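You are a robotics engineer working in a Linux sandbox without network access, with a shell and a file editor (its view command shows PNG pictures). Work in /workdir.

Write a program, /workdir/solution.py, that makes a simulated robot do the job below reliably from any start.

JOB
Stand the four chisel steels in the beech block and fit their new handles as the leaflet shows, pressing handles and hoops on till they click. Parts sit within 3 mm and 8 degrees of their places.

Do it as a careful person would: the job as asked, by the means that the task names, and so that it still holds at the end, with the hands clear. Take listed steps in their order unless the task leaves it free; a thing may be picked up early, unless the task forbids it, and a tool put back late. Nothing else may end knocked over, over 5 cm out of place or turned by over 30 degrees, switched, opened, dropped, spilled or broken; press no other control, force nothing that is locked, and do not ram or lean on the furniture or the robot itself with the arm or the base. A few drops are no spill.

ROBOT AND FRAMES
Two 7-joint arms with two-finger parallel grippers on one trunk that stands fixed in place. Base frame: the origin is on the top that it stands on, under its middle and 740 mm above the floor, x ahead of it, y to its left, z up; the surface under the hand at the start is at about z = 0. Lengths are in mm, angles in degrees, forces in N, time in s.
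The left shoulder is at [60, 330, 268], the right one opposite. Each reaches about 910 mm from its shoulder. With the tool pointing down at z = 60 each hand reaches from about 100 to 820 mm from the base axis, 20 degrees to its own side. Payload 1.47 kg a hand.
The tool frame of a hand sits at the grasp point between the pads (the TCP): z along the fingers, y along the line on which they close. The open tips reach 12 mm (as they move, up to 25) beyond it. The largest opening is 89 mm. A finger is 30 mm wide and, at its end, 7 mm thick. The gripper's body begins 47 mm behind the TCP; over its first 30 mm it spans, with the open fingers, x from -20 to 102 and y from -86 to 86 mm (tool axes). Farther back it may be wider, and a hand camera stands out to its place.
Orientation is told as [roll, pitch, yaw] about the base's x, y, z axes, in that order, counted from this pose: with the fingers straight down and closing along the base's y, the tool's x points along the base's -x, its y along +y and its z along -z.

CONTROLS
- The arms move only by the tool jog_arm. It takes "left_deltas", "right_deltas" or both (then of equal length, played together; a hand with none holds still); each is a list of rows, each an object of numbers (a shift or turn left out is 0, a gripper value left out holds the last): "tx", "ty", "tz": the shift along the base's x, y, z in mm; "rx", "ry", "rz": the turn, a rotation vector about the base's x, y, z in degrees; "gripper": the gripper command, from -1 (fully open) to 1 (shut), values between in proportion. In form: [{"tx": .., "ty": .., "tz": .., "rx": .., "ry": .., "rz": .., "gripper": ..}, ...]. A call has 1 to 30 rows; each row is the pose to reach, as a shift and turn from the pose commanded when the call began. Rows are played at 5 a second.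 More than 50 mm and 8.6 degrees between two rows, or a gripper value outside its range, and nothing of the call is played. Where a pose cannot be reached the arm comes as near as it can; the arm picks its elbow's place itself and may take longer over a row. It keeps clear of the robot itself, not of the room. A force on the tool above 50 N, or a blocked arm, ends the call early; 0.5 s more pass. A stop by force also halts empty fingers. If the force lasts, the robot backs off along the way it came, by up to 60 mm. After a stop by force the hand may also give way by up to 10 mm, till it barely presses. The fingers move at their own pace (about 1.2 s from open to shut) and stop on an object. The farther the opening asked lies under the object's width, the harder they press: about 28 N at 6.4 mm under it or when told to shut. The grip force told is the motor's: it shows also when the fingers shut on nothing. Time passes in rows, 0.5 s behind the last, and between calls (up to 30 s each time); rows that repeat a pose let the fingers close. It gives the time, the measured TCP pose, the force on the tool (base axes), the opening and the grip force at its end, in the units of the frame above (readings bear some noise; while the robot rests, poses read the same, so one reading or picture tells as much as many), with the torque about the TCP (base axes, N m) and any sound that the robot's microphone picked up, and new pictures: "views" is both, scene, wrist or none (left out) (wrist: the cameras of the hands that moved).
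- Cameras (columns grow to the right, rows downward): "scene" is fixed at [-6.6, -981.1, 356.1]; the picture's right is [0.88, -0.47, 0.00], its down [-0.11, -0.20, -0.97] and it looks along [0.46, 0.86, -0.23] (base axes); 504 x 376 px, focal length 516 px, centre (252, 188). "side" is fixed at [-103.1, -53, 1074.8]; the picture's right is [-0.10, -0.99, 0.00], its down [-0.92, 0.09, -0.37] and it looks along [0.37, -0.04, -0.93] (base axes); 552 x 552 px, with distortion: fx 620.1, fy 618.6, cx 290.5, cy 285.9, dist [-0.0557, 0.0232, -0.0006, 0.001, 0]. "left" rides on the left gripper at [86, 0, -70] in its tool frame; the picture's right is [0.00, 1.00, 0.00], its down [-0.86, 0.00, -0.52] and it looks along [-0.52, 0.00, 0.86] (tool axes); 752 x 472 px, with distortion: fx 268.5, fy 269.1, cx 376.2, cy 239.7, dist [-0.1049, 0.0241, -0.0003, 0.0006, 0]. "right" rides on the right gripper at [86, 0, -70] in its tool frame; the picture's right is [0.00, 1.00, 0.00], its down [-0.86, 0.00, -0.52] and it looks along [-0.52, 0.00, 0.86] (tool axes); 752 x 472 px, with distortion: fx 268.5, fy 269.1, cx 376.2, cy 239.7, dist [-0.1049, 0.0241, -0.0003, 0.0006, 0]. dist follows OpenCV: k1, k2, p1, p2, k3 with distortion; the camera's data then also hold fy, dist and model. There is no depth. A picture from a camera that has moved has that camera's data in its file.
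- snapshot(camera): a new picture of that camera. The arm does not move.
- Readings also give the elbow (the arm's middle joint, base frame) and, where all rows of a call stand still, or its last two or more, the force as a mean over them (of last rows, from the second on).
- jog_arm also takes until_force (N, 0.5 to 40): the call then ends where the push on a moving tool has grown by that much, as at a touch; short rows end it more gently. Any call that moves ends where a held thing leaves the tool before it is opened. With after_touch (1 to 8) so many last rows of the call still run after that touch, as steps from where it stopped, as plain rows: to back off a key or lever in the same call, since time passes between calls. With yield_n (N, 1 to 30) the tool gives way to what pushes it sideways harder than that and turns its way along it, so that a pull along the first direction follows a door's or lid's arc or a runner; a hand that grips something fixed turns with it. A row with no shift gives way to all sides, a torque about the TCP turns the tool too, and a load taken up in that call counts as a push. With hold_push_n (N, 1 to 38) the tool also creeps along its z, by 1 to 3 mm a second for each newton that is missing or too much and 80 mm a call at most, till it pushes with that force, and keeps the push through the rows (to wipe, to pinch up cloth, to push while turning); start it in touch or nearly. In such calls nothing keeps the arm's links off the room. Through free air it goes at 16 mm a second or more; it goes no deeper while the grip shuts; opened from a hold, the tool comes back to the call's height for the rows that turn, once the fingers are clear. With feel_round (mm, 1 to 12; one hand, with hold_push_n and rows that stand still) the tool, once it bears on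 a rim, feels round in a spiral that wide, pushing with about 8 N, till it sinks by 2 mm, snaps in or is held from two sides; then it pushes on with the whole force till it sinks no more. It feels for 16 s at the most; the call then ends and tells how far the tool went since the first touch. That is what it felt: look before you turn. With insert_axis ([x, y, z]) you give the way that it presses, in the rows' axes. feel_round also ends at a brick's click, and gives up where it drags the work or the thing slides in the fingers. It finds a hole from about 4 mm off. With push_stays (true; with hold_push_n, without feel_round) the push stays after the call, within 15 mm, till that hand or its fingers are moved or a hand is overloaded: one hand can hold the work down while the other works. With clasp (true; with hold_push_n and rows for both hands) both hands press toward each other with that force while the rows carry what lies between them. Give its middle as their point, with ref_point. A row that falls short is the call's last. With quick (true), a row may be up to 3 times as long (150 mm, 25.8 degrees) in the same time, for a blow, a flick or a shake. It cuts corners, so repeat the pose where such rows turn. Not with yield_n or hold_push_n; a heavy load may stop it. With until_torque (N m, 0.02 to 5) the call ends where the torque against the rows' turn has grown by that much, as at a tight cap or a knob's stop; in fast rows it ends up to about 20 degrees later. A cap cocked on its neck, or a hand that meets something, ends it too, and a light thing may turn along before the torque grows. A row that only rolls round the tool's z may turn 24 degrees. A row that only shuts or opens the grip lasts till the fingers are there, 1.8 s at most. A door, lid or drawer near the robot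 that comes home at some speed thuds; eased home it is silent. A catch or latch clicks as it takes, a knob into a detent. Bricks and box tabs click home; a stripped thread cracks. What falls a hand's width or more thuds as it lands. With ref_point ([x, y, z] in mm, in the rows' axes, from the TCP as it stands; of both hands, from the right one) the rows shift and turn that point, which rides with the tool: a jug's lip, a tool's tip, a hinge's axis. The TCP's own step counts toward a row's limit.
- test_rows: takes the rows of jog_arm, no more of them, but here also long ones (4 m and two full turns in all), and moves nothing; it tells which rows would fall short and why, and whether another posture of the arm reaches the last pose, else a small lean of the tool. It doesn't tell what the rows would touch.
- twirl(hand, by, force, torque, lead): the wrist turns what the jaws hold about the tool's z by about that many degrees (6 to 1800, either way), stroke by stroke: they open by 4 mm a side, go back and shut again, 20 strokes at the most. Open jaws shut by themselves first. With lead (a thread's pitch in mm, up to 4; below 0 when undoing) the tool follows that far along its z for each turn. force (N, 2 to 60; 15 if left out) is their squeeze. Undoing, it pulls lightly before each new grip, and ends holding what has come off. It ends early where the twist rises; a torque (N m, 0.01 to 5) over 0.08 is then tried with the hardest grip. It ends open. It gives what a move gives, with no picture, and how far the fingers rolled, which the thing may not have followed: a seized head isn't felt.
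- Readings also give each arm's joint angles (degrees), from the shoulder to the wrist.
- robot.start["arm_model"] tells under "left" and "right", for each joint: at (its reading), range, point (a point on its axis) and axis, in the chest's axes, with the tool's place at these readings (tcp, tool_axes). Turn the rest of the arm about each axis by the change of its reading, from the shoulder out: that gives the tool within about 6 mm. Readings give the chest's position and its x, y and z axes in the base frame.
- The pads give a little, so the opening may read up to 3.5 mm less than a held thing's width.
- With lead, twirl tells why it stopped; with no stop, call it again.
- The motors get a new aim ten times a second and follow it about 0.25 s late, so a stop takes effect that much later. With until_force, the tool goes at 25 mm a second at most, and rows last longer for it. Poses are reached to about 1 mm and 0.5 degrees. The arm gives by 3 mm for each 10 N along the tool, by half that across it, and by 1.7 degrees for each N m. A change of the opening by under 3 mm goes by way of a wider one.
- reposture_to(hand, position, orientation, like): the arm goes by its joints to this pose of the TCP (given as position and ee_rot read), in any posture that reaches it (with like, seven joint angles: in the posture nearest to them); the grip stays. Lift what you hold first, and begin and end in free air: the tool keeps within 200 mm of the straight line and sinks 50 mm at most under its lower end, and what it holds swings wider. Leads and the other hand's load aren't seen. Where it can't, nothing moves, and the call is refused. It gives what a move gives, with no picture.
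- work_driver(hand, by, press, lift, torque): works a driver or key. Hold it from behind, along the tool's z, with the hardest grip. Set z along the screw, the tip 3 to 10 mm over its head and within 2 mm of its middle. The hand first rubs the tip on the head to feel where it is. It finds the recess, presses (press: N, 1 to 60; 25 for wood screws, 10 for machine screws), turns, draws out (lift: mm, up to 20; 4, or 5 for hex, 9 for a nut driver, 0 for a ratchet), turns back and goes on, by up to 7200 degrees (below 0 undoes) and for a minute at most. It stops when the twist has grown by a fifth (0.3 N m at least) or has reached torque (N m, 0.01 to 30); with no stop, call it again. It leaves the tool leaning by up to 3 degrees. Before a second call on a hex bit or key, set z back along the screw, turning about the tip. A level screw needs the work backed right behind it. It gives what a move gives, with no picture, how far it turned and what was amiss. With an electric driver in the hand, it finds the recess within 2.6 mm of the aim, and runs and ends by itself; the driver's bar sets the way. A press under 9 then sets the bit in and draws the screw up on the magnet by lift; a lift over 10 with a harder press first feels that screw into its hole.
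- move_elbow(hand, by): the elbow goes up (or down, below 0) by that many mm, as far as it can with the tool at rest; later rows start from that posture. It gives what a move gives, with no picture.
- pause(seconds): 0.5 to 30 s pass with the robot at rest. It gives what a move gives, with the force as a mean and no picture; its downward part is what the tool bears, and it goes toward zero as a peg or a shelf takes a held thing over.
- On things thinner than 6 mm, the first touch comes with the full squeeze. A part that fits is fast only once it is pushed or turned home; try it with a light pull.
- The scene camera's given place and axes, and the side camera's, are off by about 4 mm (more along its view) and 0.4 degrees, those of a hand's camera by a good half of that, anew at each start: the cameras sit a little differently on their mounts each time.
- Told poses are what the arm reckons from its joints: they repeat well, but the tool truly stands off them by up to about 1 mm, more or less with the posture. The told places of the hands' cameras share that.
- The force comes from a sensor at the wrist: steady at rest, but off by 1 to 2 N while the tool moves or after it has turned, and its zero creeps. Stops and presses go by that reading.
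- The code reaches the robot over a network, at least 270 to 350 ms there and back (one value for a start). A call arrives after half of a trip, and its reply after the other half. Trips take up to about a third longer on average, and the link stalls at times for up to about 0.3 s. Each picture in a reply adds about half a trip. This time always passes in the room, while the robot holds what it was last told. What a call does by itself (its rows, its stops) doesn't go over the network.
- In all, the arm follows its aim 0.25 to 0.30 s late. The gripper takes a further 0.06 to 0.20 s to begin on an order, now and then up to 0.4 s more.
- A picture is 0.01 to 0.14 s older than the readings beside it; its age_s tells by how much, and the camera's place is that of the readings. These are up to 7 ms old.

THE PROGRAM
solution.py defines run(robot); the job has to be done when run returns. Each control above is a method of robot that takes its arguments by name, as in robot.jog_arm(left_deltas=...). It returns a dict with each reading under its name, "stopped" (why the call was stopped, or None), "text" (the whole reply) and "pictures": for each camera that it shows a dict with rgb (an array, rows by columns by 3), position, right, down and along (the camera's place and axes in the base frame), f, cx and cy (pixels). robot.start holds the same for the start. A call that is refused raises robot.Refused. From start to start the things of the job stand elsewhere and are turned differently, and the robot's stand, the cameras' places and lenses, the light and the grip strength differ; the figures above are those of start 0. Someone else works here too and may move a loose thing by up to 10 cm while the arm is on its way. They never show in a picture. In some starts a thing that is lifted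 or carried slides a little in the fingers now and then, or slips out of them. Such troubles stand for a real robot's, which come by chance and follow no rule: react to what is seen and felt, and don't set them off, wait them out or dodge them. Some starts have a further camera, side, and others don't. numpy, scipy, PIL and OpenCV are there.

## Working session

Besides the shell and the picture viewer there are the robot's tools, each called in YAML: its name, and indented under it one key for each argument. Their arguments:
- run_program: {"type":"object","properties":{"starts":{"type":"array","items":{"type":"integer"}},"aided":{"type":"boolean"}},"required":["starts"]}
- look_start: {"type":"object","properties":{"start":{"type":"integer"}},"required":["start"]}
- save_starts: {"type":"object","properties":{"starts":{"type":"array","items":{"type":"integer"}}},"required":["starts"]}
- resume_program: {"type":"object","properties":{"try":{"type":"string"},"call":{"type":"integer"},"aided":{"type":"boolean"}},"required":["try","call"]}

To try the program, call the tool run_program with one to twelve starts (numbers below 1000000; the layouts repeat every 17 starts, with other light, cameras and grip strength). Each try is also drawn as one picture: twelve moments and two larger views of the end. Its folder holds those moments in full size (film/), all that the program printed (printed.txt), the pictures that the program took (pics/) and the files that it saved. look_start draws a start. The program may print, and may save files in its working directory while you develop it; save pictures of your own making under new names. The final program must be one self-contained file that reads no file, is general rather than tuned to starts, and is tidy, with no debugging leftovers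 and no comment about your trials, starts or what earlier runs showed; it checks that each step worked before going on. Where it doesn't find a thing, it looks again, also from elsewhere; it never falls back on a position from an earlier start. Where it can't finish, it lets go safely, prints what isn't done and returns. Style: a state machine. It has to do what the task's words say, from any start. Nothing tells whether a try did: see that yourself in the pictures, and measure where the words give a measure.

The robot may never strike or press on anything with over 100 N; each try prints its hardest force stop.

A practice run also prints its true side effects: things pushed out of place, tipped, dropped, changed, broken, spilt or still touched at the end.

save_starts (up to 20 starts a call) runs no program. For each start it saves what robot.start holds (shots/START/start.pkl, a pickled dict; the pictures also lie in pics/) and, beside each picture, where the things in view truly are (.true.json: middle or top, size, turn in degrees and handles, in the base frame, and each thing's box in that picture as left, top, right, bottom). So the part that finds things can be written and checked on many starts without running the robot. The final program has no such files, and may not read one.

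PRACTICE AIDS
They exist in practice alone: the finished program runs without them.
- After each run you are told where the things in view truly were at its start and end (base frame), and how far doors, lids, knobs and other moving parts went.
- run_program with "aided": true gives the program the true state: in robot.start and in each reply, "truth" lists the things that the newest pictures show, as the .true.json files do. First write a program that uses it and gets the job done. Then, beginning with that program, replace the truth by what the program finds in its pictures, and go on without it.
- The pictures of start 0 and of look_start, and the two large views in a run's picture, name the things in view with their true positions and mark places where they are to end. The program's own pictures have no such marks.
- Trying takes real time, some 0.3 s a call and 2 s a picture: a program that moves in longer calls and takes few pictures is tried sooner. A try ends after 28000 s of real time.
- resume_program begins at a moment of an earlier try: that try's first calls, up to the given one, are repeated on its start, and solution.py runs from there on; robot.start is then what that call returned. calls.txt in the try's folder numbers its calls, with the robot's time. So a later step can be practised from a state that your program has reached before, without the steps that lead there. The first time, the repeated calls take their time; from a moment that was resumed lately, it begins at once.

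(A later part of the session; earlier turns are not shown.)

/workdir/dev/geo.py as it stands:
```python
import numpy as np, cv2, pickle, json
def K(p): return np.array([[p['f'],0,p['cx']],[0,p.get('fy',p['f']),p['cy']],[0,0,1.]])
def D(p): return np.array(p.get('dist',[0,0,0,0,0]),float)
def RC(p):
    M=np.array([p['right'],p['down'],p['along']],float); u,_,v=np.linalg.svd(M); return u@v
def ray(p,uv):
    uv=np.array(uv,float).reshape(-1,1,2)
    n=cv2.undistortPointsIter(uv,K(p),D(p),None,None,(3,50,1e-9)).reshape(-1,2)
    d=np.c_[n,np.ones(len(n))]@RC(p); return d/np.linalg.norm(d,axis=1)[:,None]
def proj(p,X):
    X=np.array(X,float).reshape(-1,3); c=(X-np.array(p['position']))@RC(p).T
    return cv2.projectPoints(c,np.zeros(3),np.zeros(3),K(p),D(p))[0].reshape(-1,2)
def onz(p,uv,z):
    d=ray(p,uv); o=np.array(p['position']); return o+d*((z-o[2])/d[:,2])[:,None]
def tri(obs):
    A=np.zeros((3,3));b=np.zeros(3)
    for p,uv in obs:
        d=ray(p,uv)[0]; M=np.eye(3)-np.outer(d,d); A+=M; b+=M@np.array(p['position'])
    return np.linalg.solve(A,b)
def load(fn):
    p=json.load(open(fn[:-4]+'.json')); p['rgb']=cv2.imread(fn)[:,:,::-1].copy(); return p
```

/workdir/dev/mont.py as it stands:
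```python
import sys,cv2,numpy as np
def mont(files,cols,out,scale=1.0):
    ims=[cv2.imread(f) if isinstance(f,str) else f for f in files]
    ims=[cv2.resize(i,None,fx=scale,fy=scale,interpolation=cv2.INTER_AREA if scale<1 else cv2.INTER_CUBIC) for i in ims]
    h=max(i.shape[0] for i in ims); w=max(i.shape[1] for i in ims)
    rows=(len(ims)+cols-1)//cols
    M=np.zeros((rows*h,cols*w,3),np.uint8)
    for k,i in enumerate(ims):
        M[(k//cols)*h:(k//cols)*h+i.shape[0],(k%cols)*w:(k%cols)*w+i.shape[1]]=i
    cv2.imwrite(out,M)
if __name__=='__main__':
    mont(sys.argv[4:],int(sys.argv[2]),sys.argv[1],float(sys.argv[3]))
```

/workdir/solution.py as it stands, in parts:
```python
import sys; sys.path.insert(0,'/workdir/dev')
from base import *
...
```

View /tmp/m1.png

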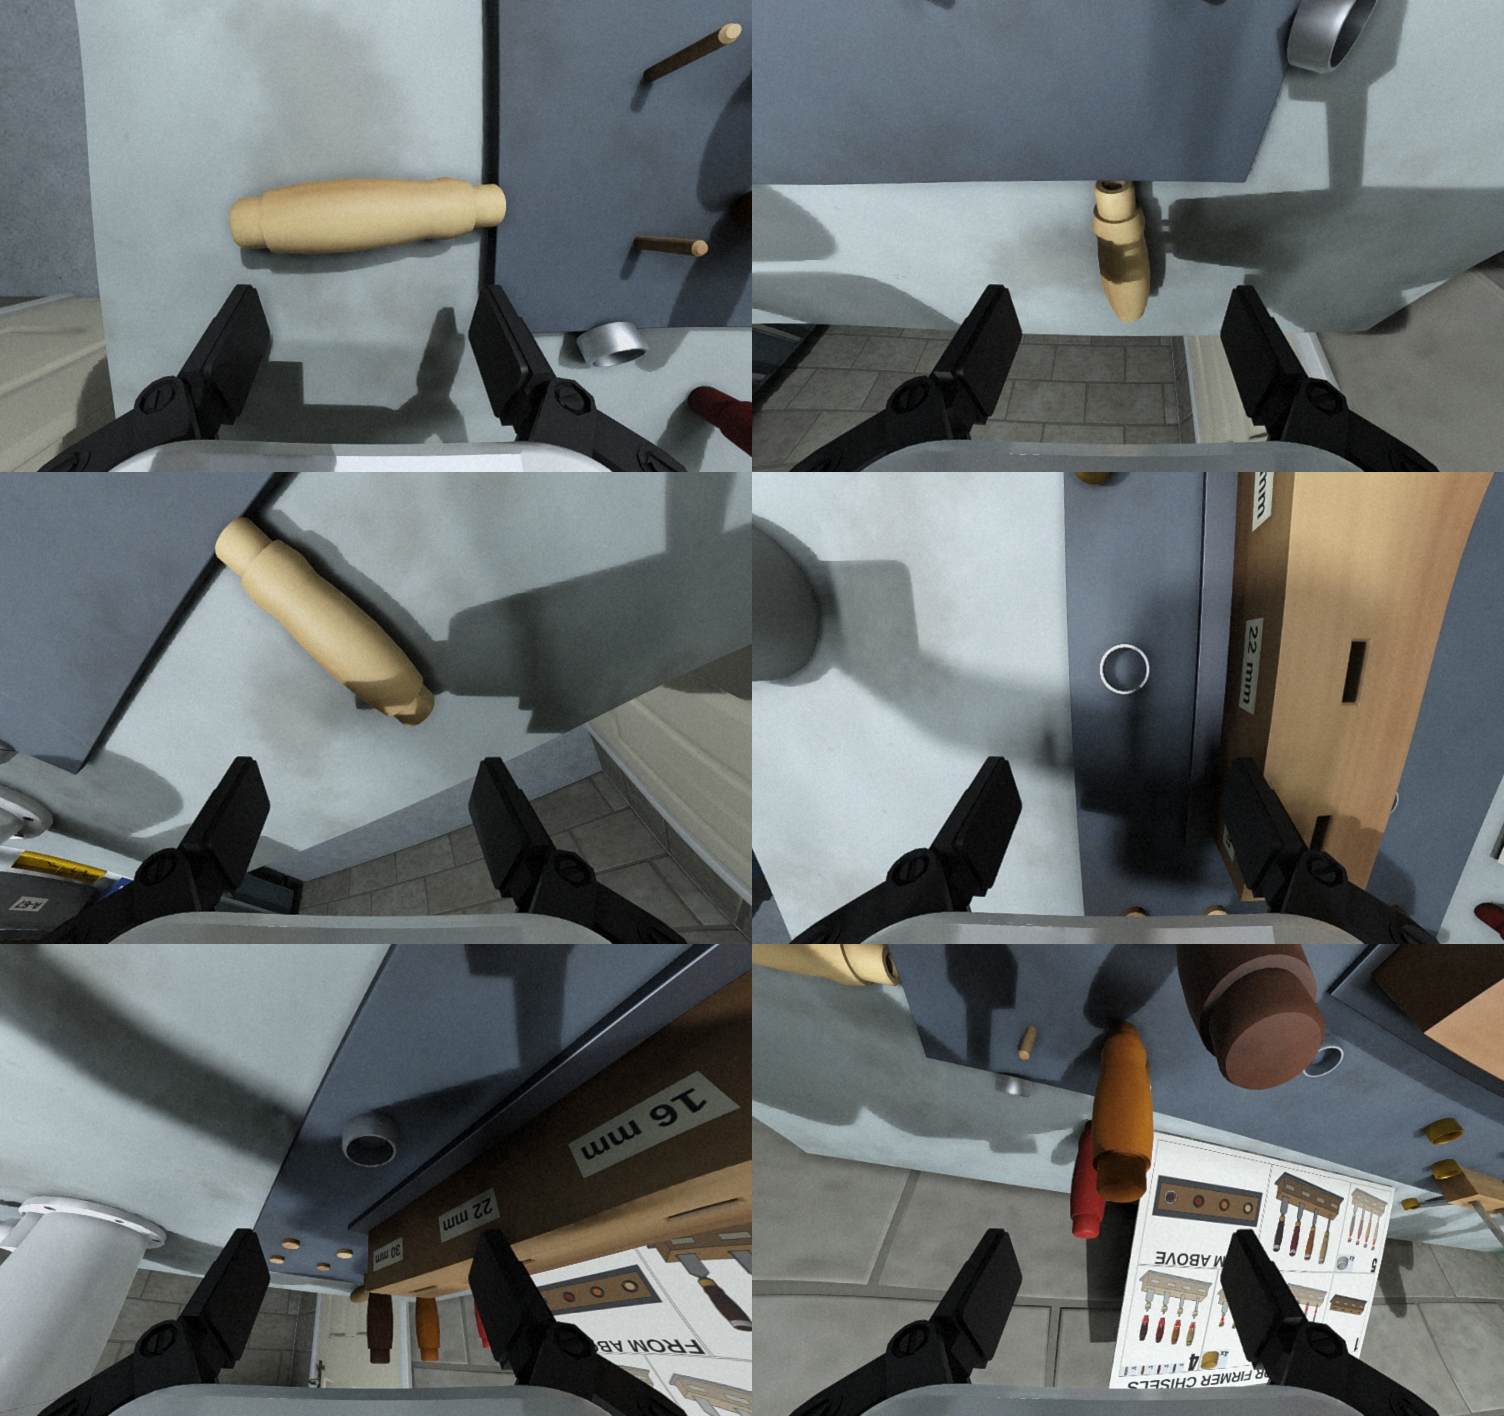

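View /tmp/m2.png

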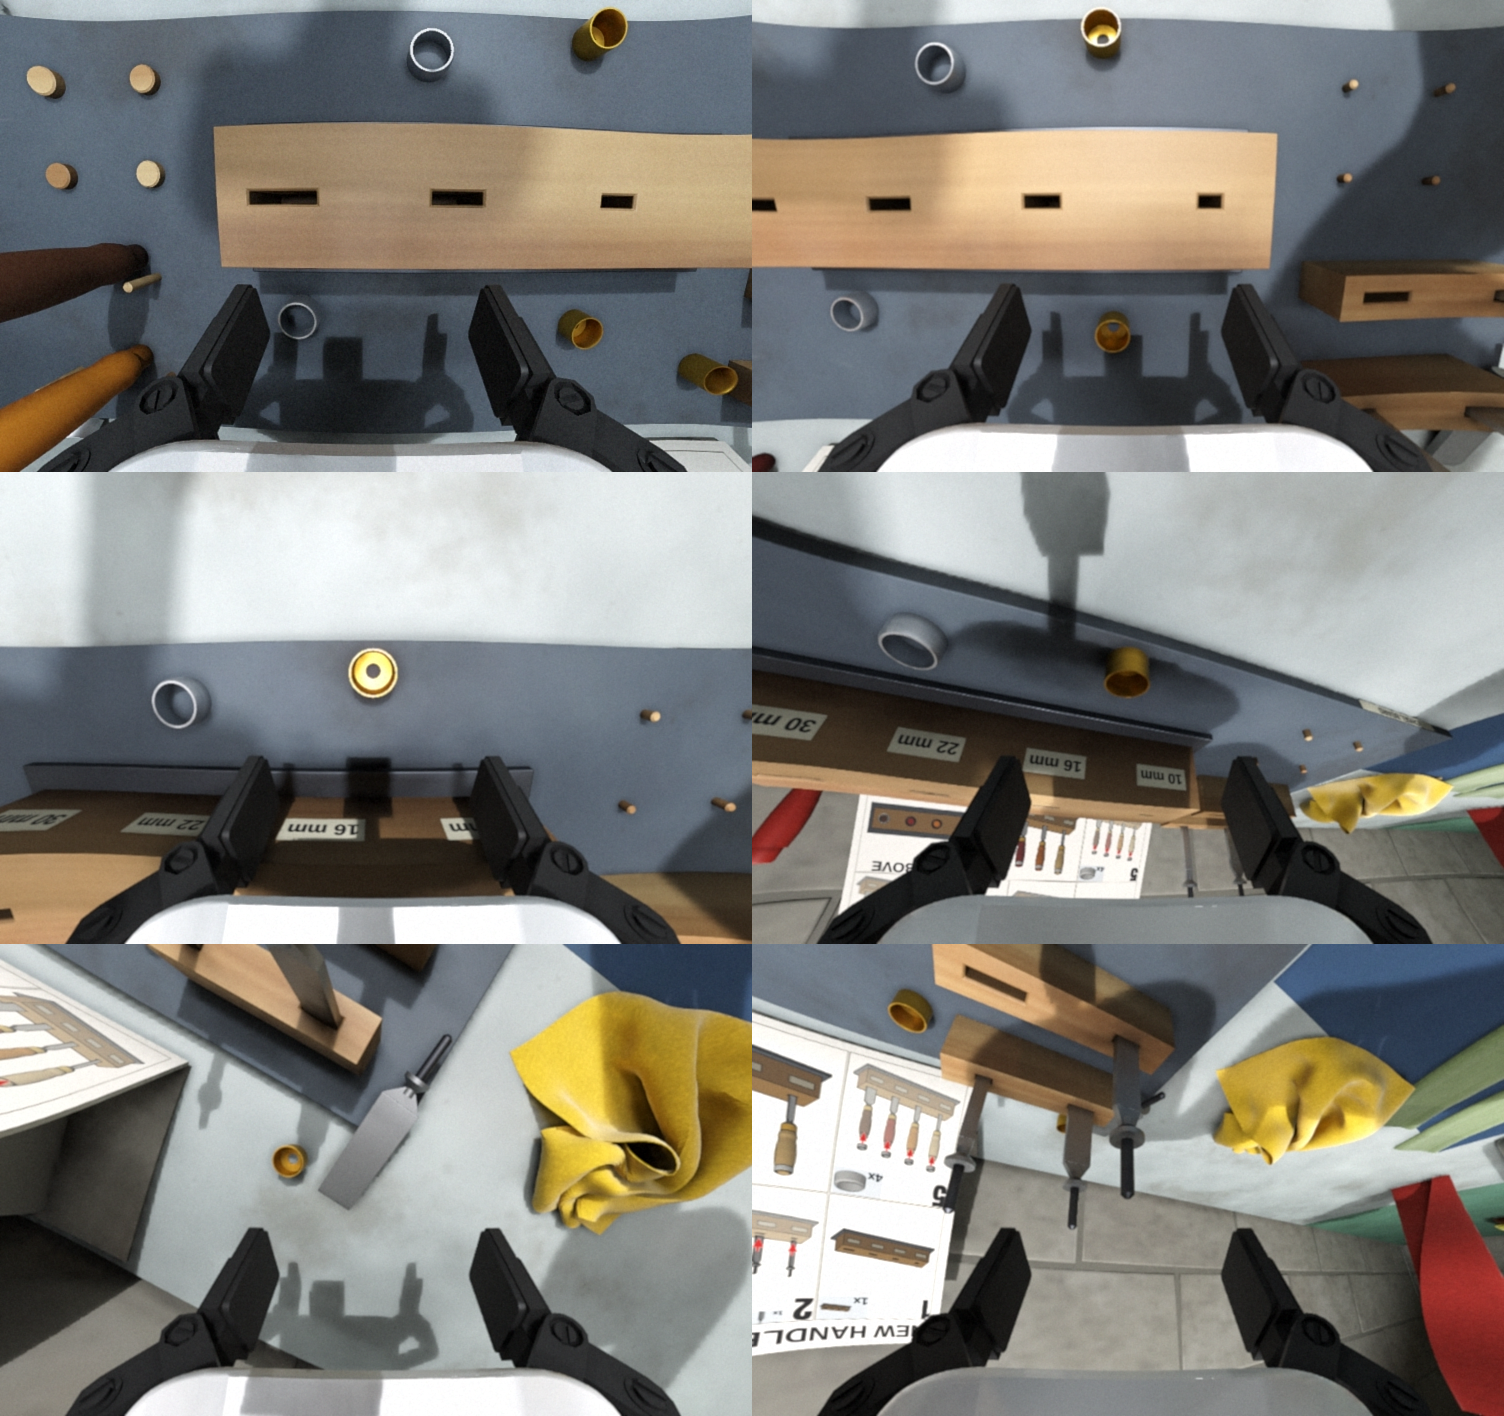

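View /tmp/m3.png

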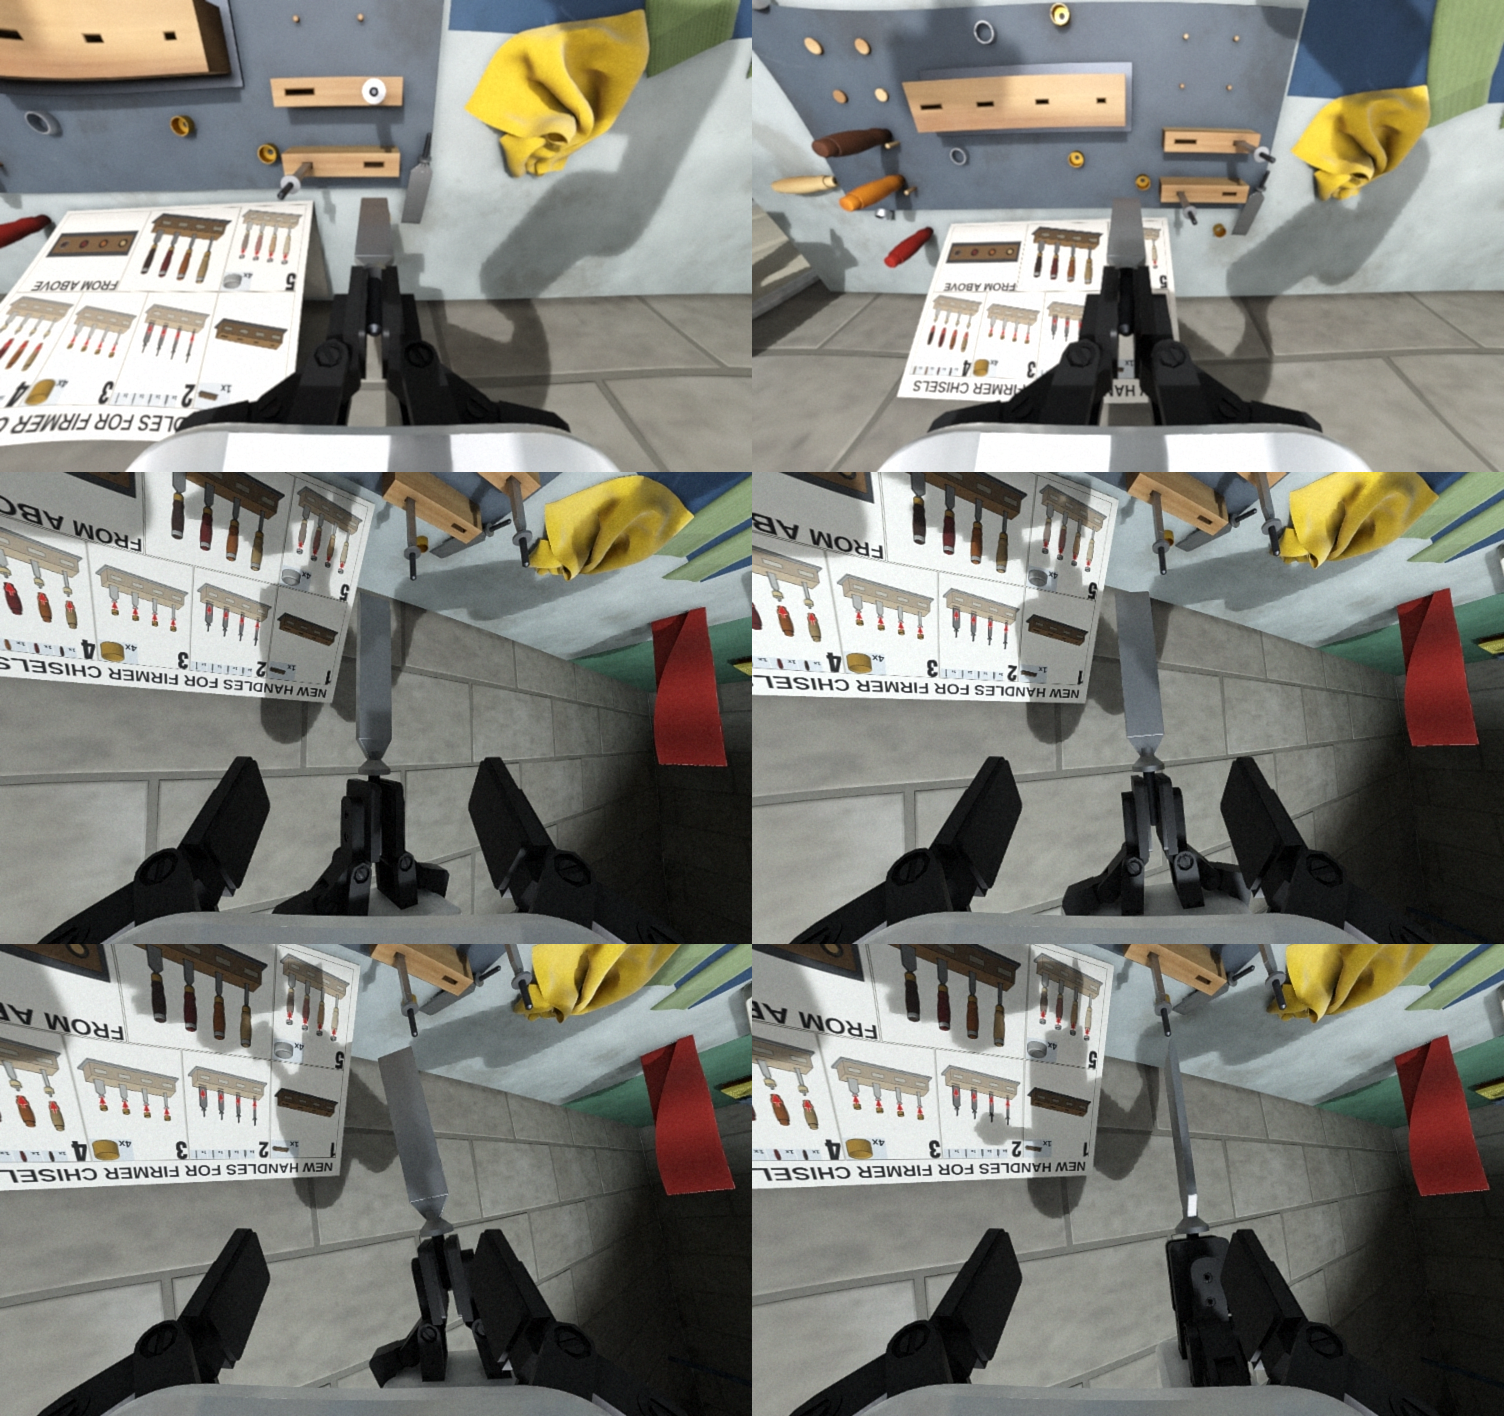

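```bash
cd /workdir; cat > dev/rect.py <<'E'
import sys; sys.path.insert(0,'/workdir/dev')
from geo import *
def rect(p,o,ex,ey,xr,yr,s=8,grid=5,gain=1.0):
    o,ex,ey=map(lambda a:np.array(a,float),(o,ex,ey))
    xs=np.arange(xr[0]*s,xr[1]*s)/s; ys=np.arange(yr[0]*s,yr[1]*s)/s
    X=o+xs[None,:,None]*ex+ys[:,None,None]*ey
    uv=proj(p,X.reshape(-1,3)).reshape(len(ys),len(xs),2).astype(np.float32)
    im=cv2.remap(p['rgb'][:,:,::-1].copy(),uv[...,0],uv[...,1],cv2.INTER_CUBIC)
    im=np.clip(im*float(gain),0,255).astype(np.uint8)
    for x in range(int(np.ceil(xr[0]/grid)*grid),xr[1],grid):
        for y in range(int(np.ceil(yr[0]/grid)*grid),yr[1],grid):
            c=(int((x-xr[0])*s),int((y-yr[0])*s)); cv2.circle(im,c,1,(255,0,255) if x%(2*grid) or y%(2*grid) else (0,255,0),-1)
        if x%(2*grid)==0: cv2.putText(im,str(x),(int((x-xr[0])*s)-8,12),0,.4,(0,0,255),1)
    for y in range(int(np.ceil(yr[0]/grid)*grid),yr[1],grid):
        if y%(2*grid)==0: cv2.putText(im,str(y),(2,int((y-yr[0])*s)+4),0,.4,(0,0,255),1)
    return im
def vstack(ims):
    w=max(i.shape[1] for i in ims); return np.vstack([np.pad(i,((0,2),(0,w-i.shape[1]),(0,0))) for i in ims])
def hstack(ims):
    w=max(i.shape[0] for i in ims); return np.hstack([np.pad(i,((0,w-i.shape[0]),(0,2),(0,0))) for i in ims])
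E
python3 - <<'E'
import sys; sys.path.insert(0,'/workdir/dev')
from rect import *
R='runs/012_start19/pics/'
p=load(R+'005_right.png'); a=np.array([-.087,.996,0]);b=np.array([.996,.087,0])
A=rect(p,[458,-448,15],a,b,(-65,65),(-22,22),10)
p=load(R+'061_right.png'); n=np.array([0,1.,0])
B=rect(p,[400,150,380],[0,0,-1],n,(0,155),(-18,18),9,gain=2)
p=load(R+'069_right.png')
C=rect(p,[396.4,161.9,378.8],[0,0,-1],[-.5,.866,0],(0,155),(-18,18),9,gain=2)
p=load(R+'048_left.png')
D_=rect(p,[506,377,17],[.976,-.06,-.2],[.06,.998,0],(-78,78),(-22,22),9,gain=1.3)
cv2.imwrite('/tmp/a.png',vstack([A,B,C,D_]))
ims=[]
ims.append(rect(load(R+'017_right.png'),[247,-43,24.5],[1,0,0],[0,-1,0],(-18,18),(-18,18),12,gain=1.3))
ims.append(rect(load(R+'039_left.png'),[231,63,28],[0,1,0],[1,0,0],(-18,18),(-18,18),12,gain=.9))
ims.append(rect(load(R+'009_right.png'),[453,-391,12],[1,0,0],[0,-.7,.7],(-18,18),(-18,18),12,gain=1.5))
i2=[rect(load(R+'029_right.png'),[335,y,66],[0,1,0],[1,0,0],(-21,21),(-9,9),15,gain=1.3) for y in(-117,-39)]
i3=[rect(load(R+'035_left.png'),[335,y,66],[0,1,0],[1,0,0],(-21,21),(-9,9),15,gain=1.) for y in(39,117)]
i4=[cv2.resize(load(R+'009_right.png')['rgb'][0:90,520:640,::-1],None,fx=5,fy=5,interpolation=cv2.INTER_CUBIC),cv2.resize(load(R+'005_right.png')['rgb'][300:390,550:670,::-1],None,fx=5,fy=5,interpolation=cv2.INTER_CUBIC)]
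cv2.imwrite('/tmp/b.png',vstack([hstack(ims),hstack(i2),hstack(i3),hstack(i4)]))
E
```

```text
(no output)
```

View /tmp/a.png

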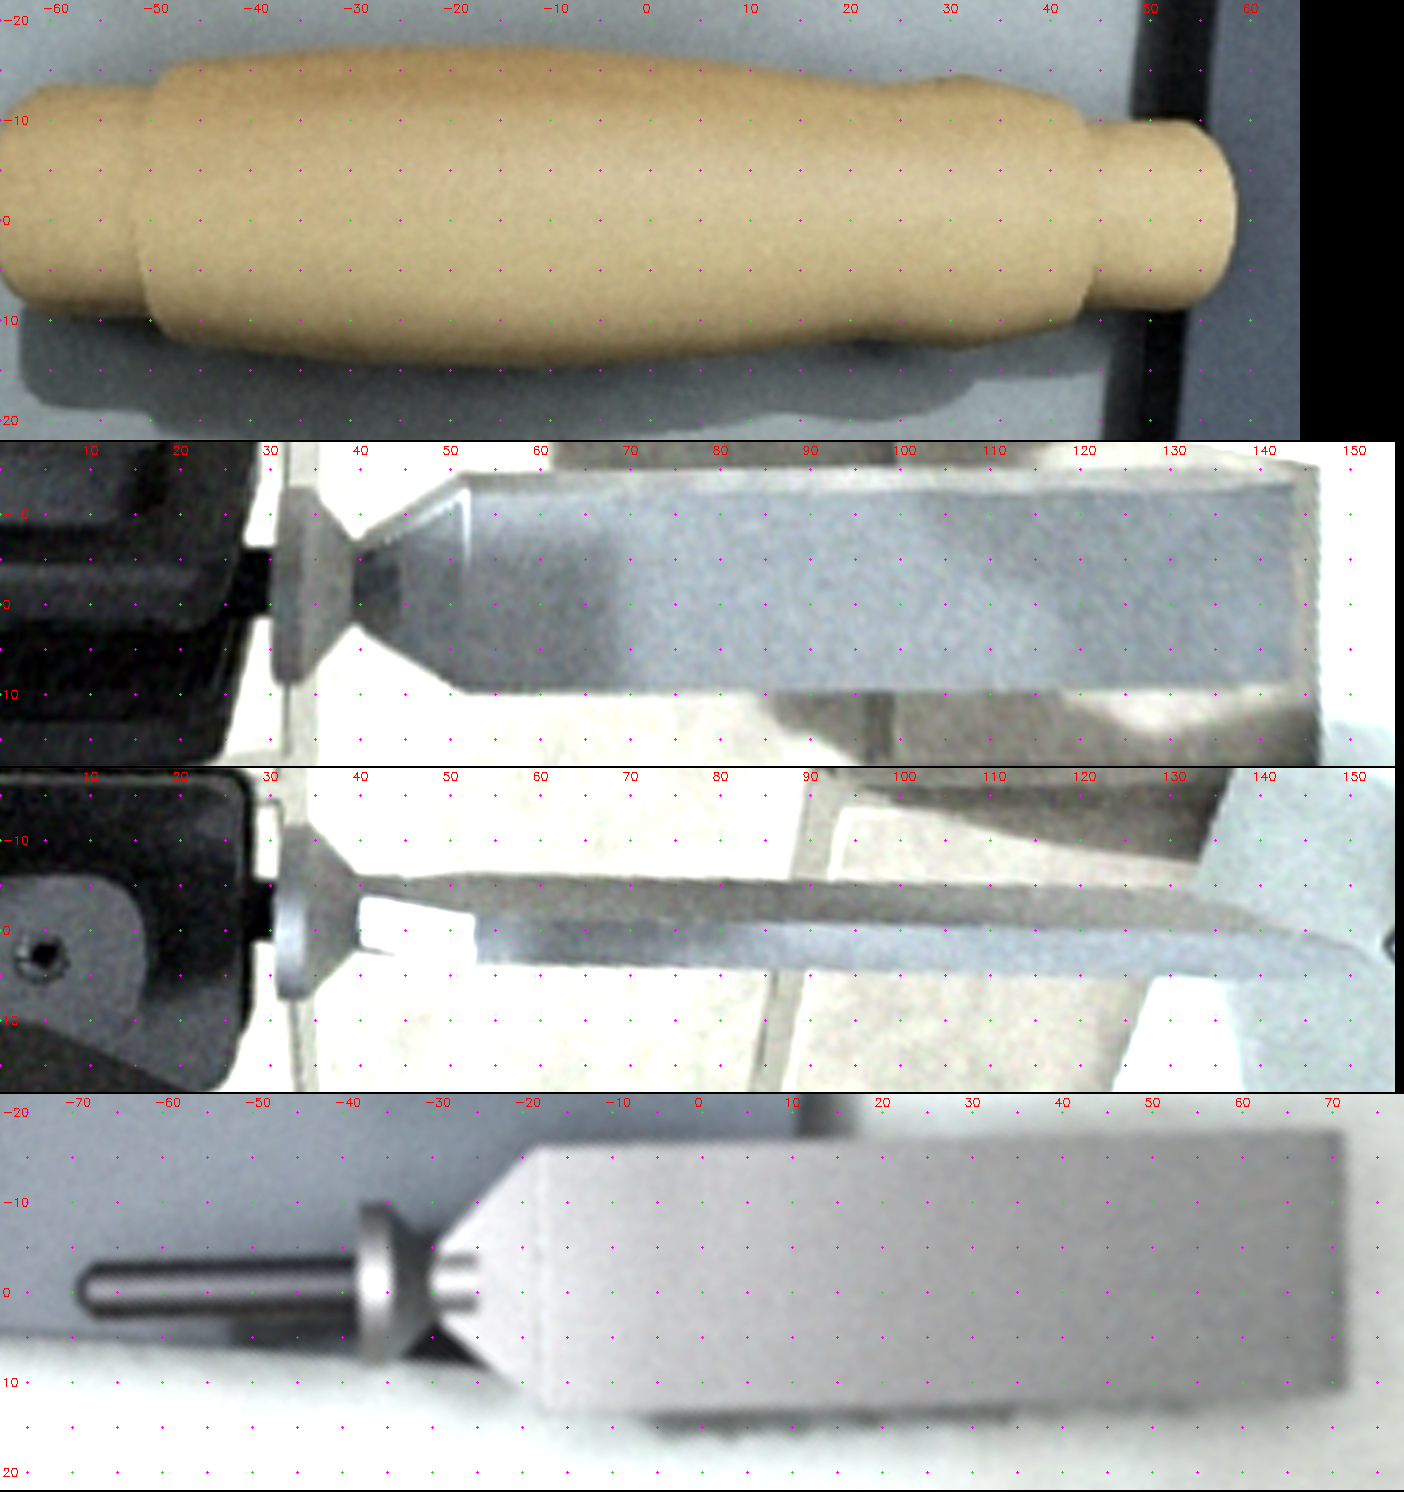

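View /tmp/b.png

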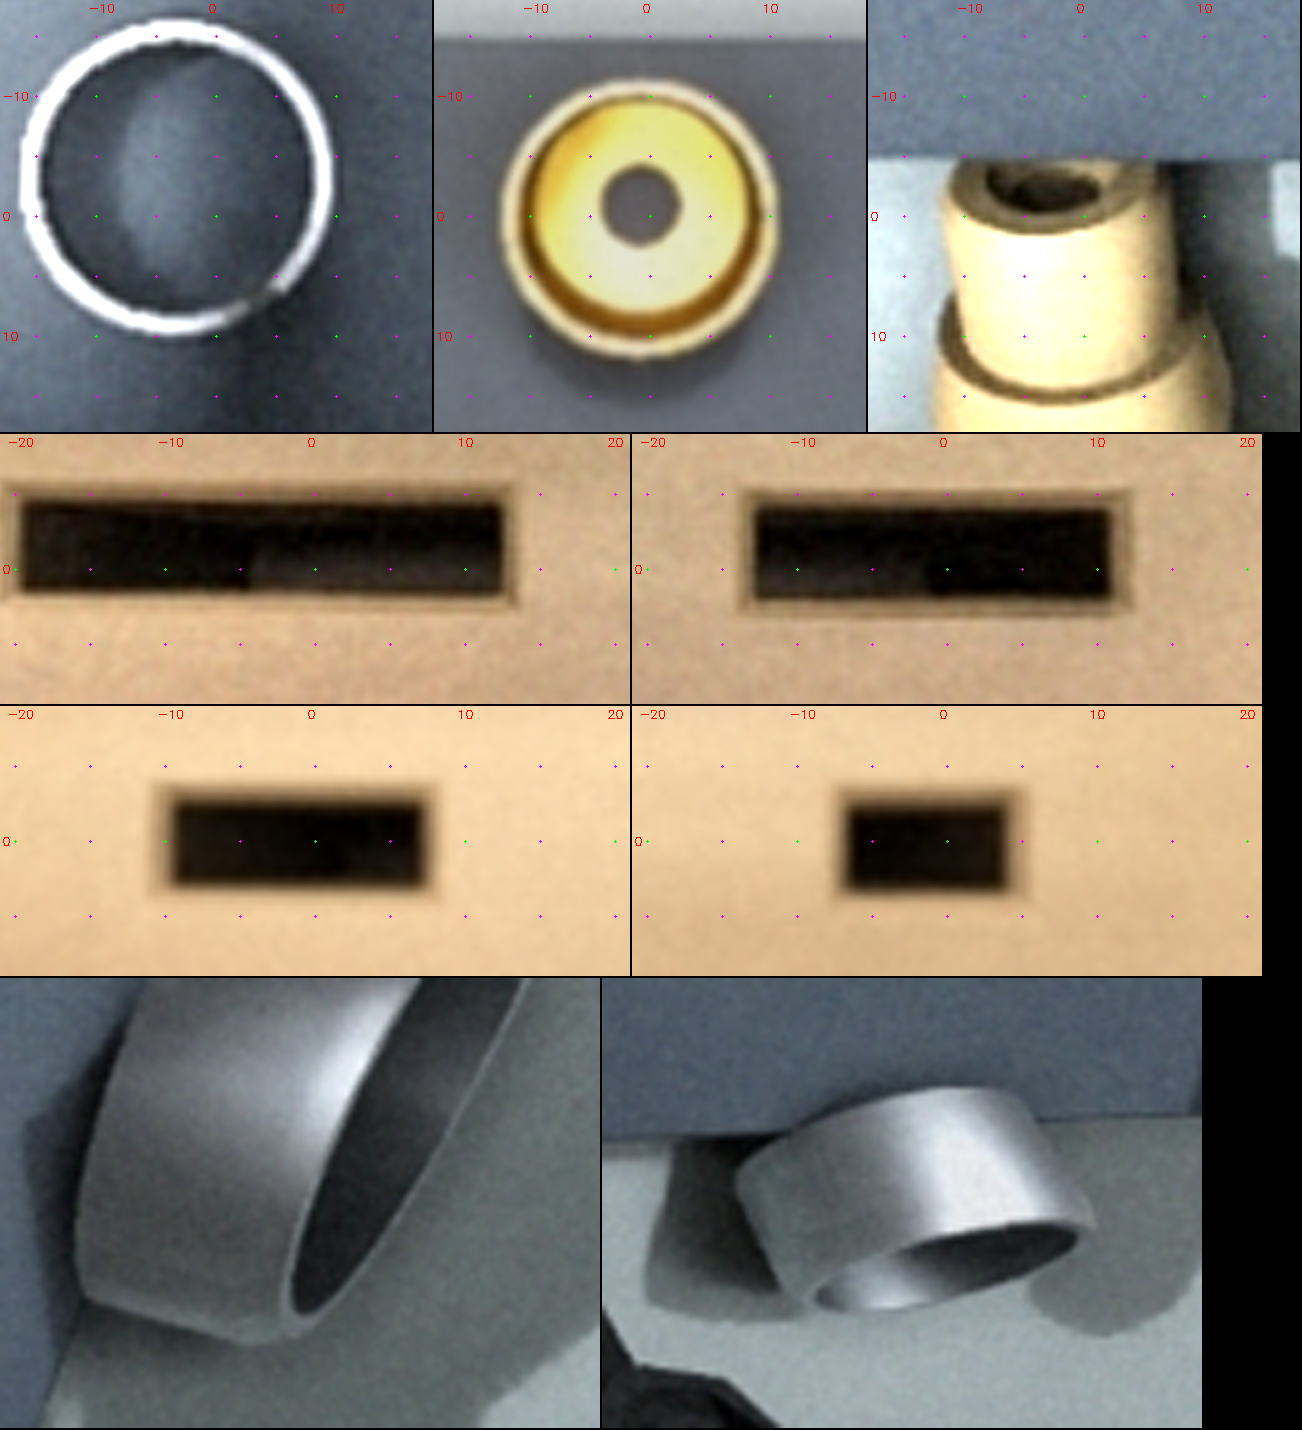

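```bash
cd /workdir; python3 dev/mont.py /tmp/m1.png 3 0.7 runs/003_start0/pics/00[3-7]_right.png runs/003_start0/pics/01*_right.png
```

```text
(no output)
```

View /tmp/m1.png

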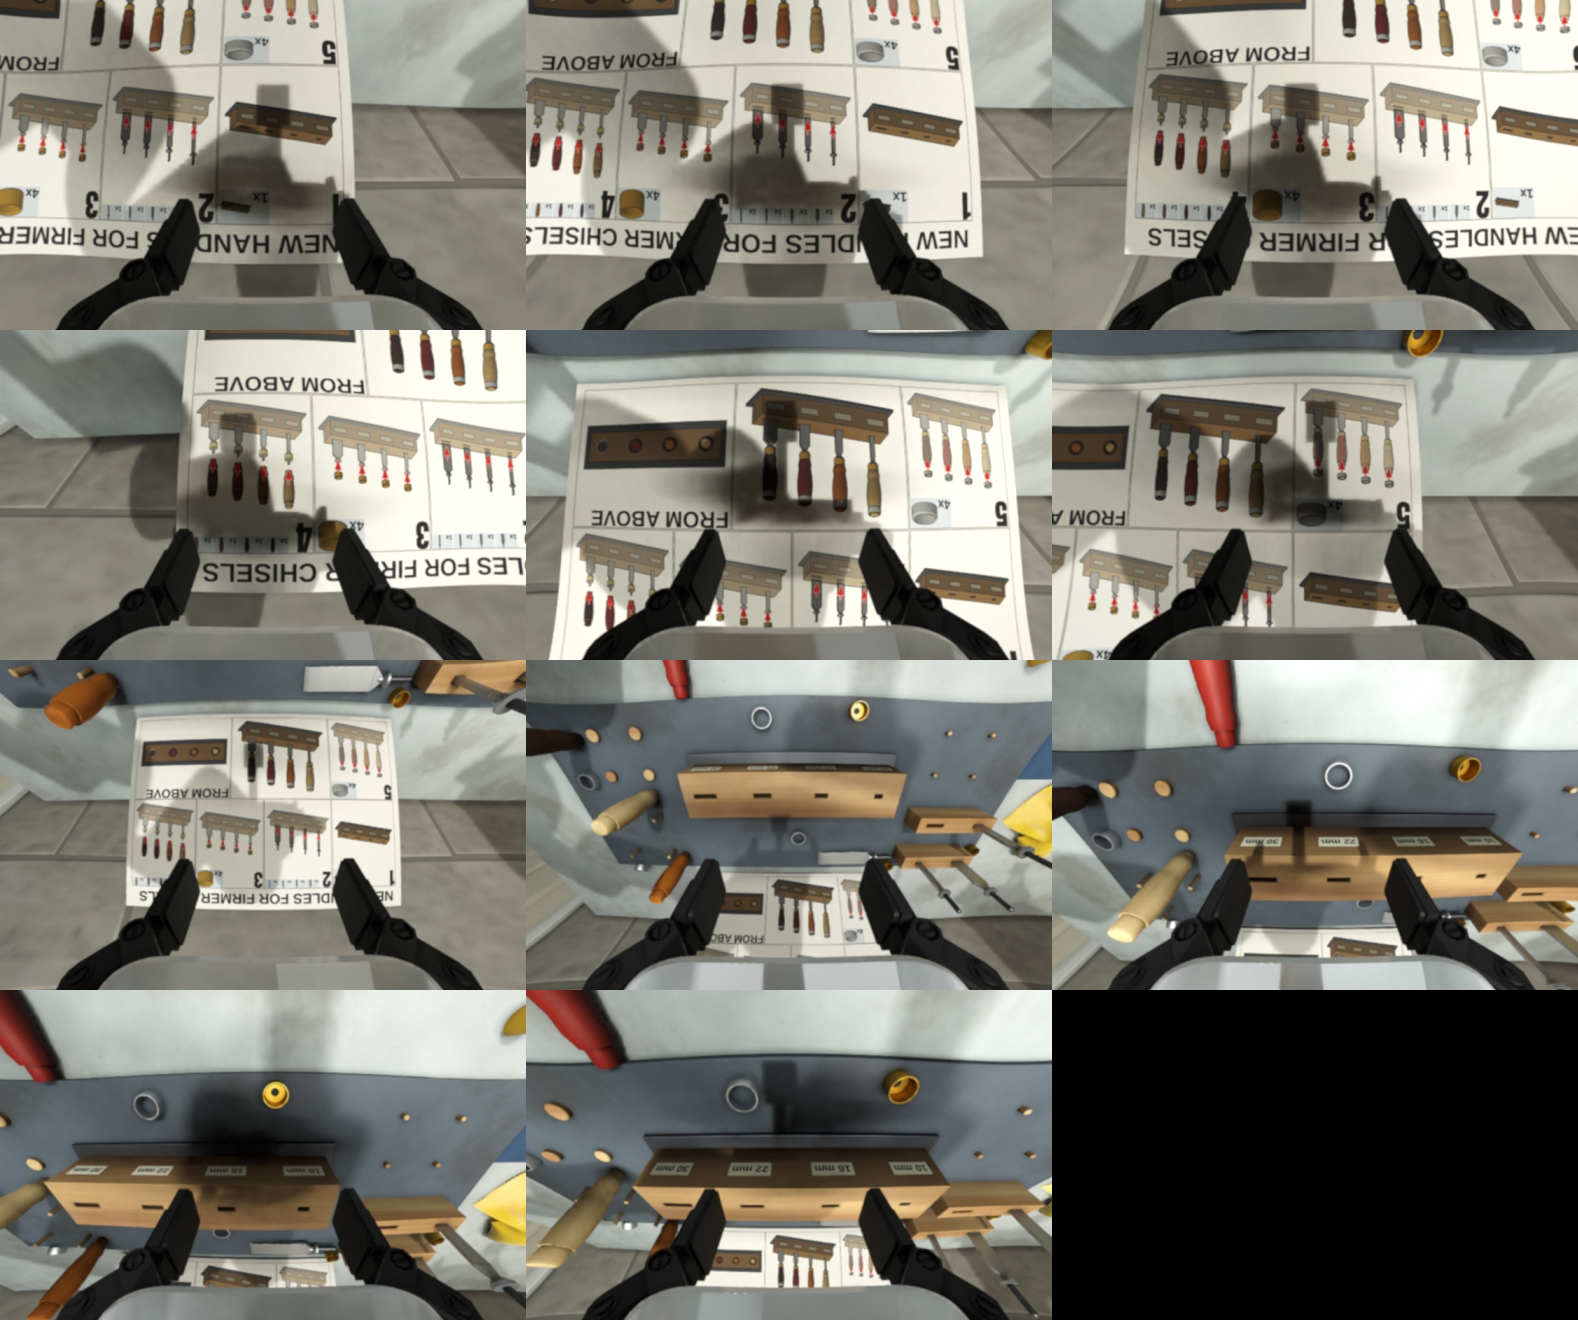

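```bash
cd /workdir; python3 - <<'E'
import sys; sys.path.insert(0,'/workdir/dev')
from rect import *
R='runs/003_start0/pics/'
def z(f,y0,y1,x0,x1,s): return cv2.rotate(cv2.resize(cv2.imread(R+f)[y0:y1,x0:x1],None,fx=s,fy=s,interpolation=cv2.INTER_CUBIC),cv2.ROTATE_180)
cv2.imwrite('/tmp/a.png',vstack([hstack([z('006_right.png',105,250,465,630,5),z('009_right.png',225,295,535,630,7)]),z('009_right.png',80,265,300,545,4)]))
E
```

```text
(no output)
```

View /tmp/a.png

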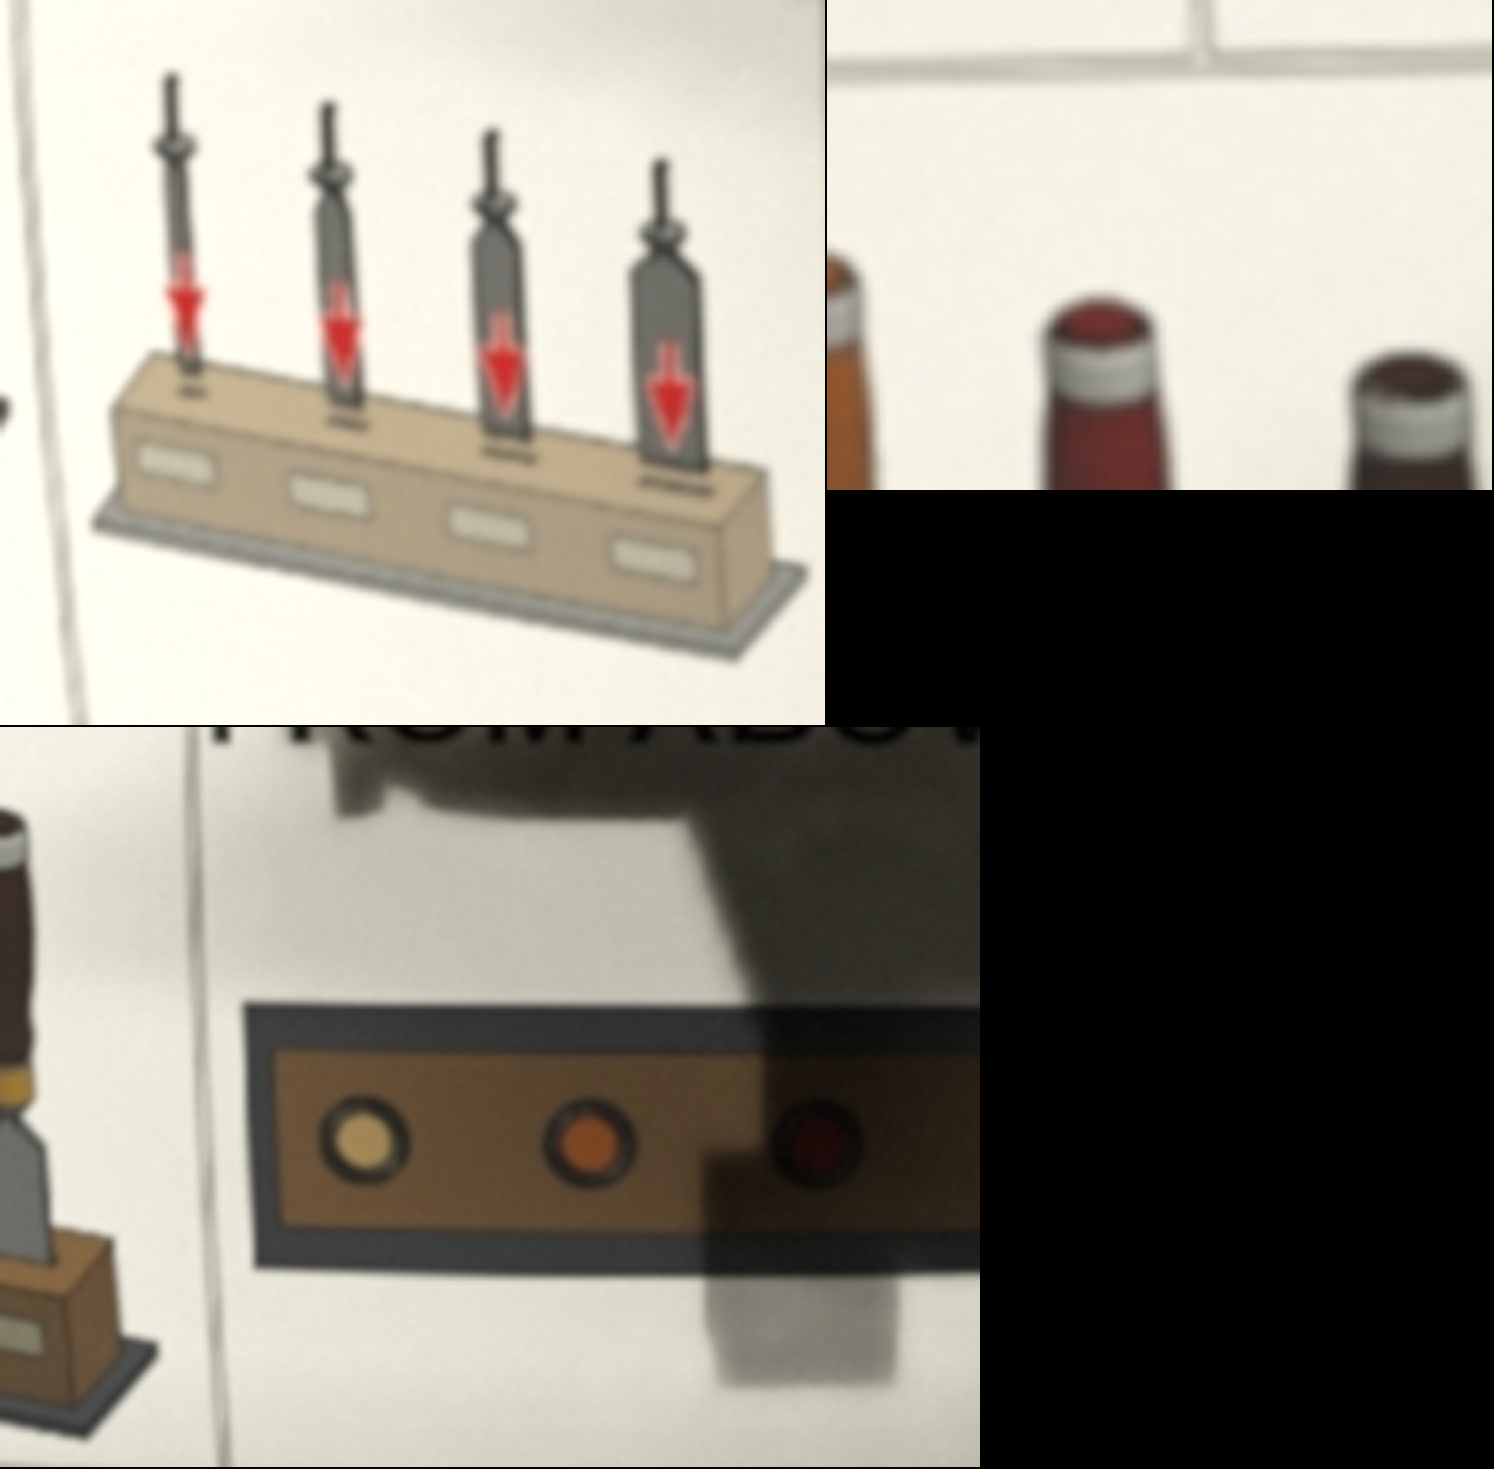

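```bash
cd /workdir; python3 - <<'E'
import sys; sys.path.insert(0,'/workdir/dev')
from rect import *
R='runs/011_start19/pics/'
a=rect(load(R+'009_left.png'),[335,0,12],[0,1,0],[1,0,0],(130,420),(-145,200),2.5,grid=10)
b=rect(load(R+'009_right.png'),[335,0,12],[0,1,0],[1,0,0],(-420,-130),(-145,200),2.5,grid=10,gain=1.4)
c=rect(load(R+'002_left.png'),[335,0,66],[0,1,0],[1,0,0],(-170,170),(-50,50),4,grid=10)
d=rect(load(R+'002_left.png'),[335,0,18],[0,1,0],[1,0,0],(-170,170),(-60,10),4,grid=10,gain=1.4)
cv2.imwrite('/tmp/a.png',vstack([hstack([b,a]),c,d]))
E
```

```text
(no output)
```

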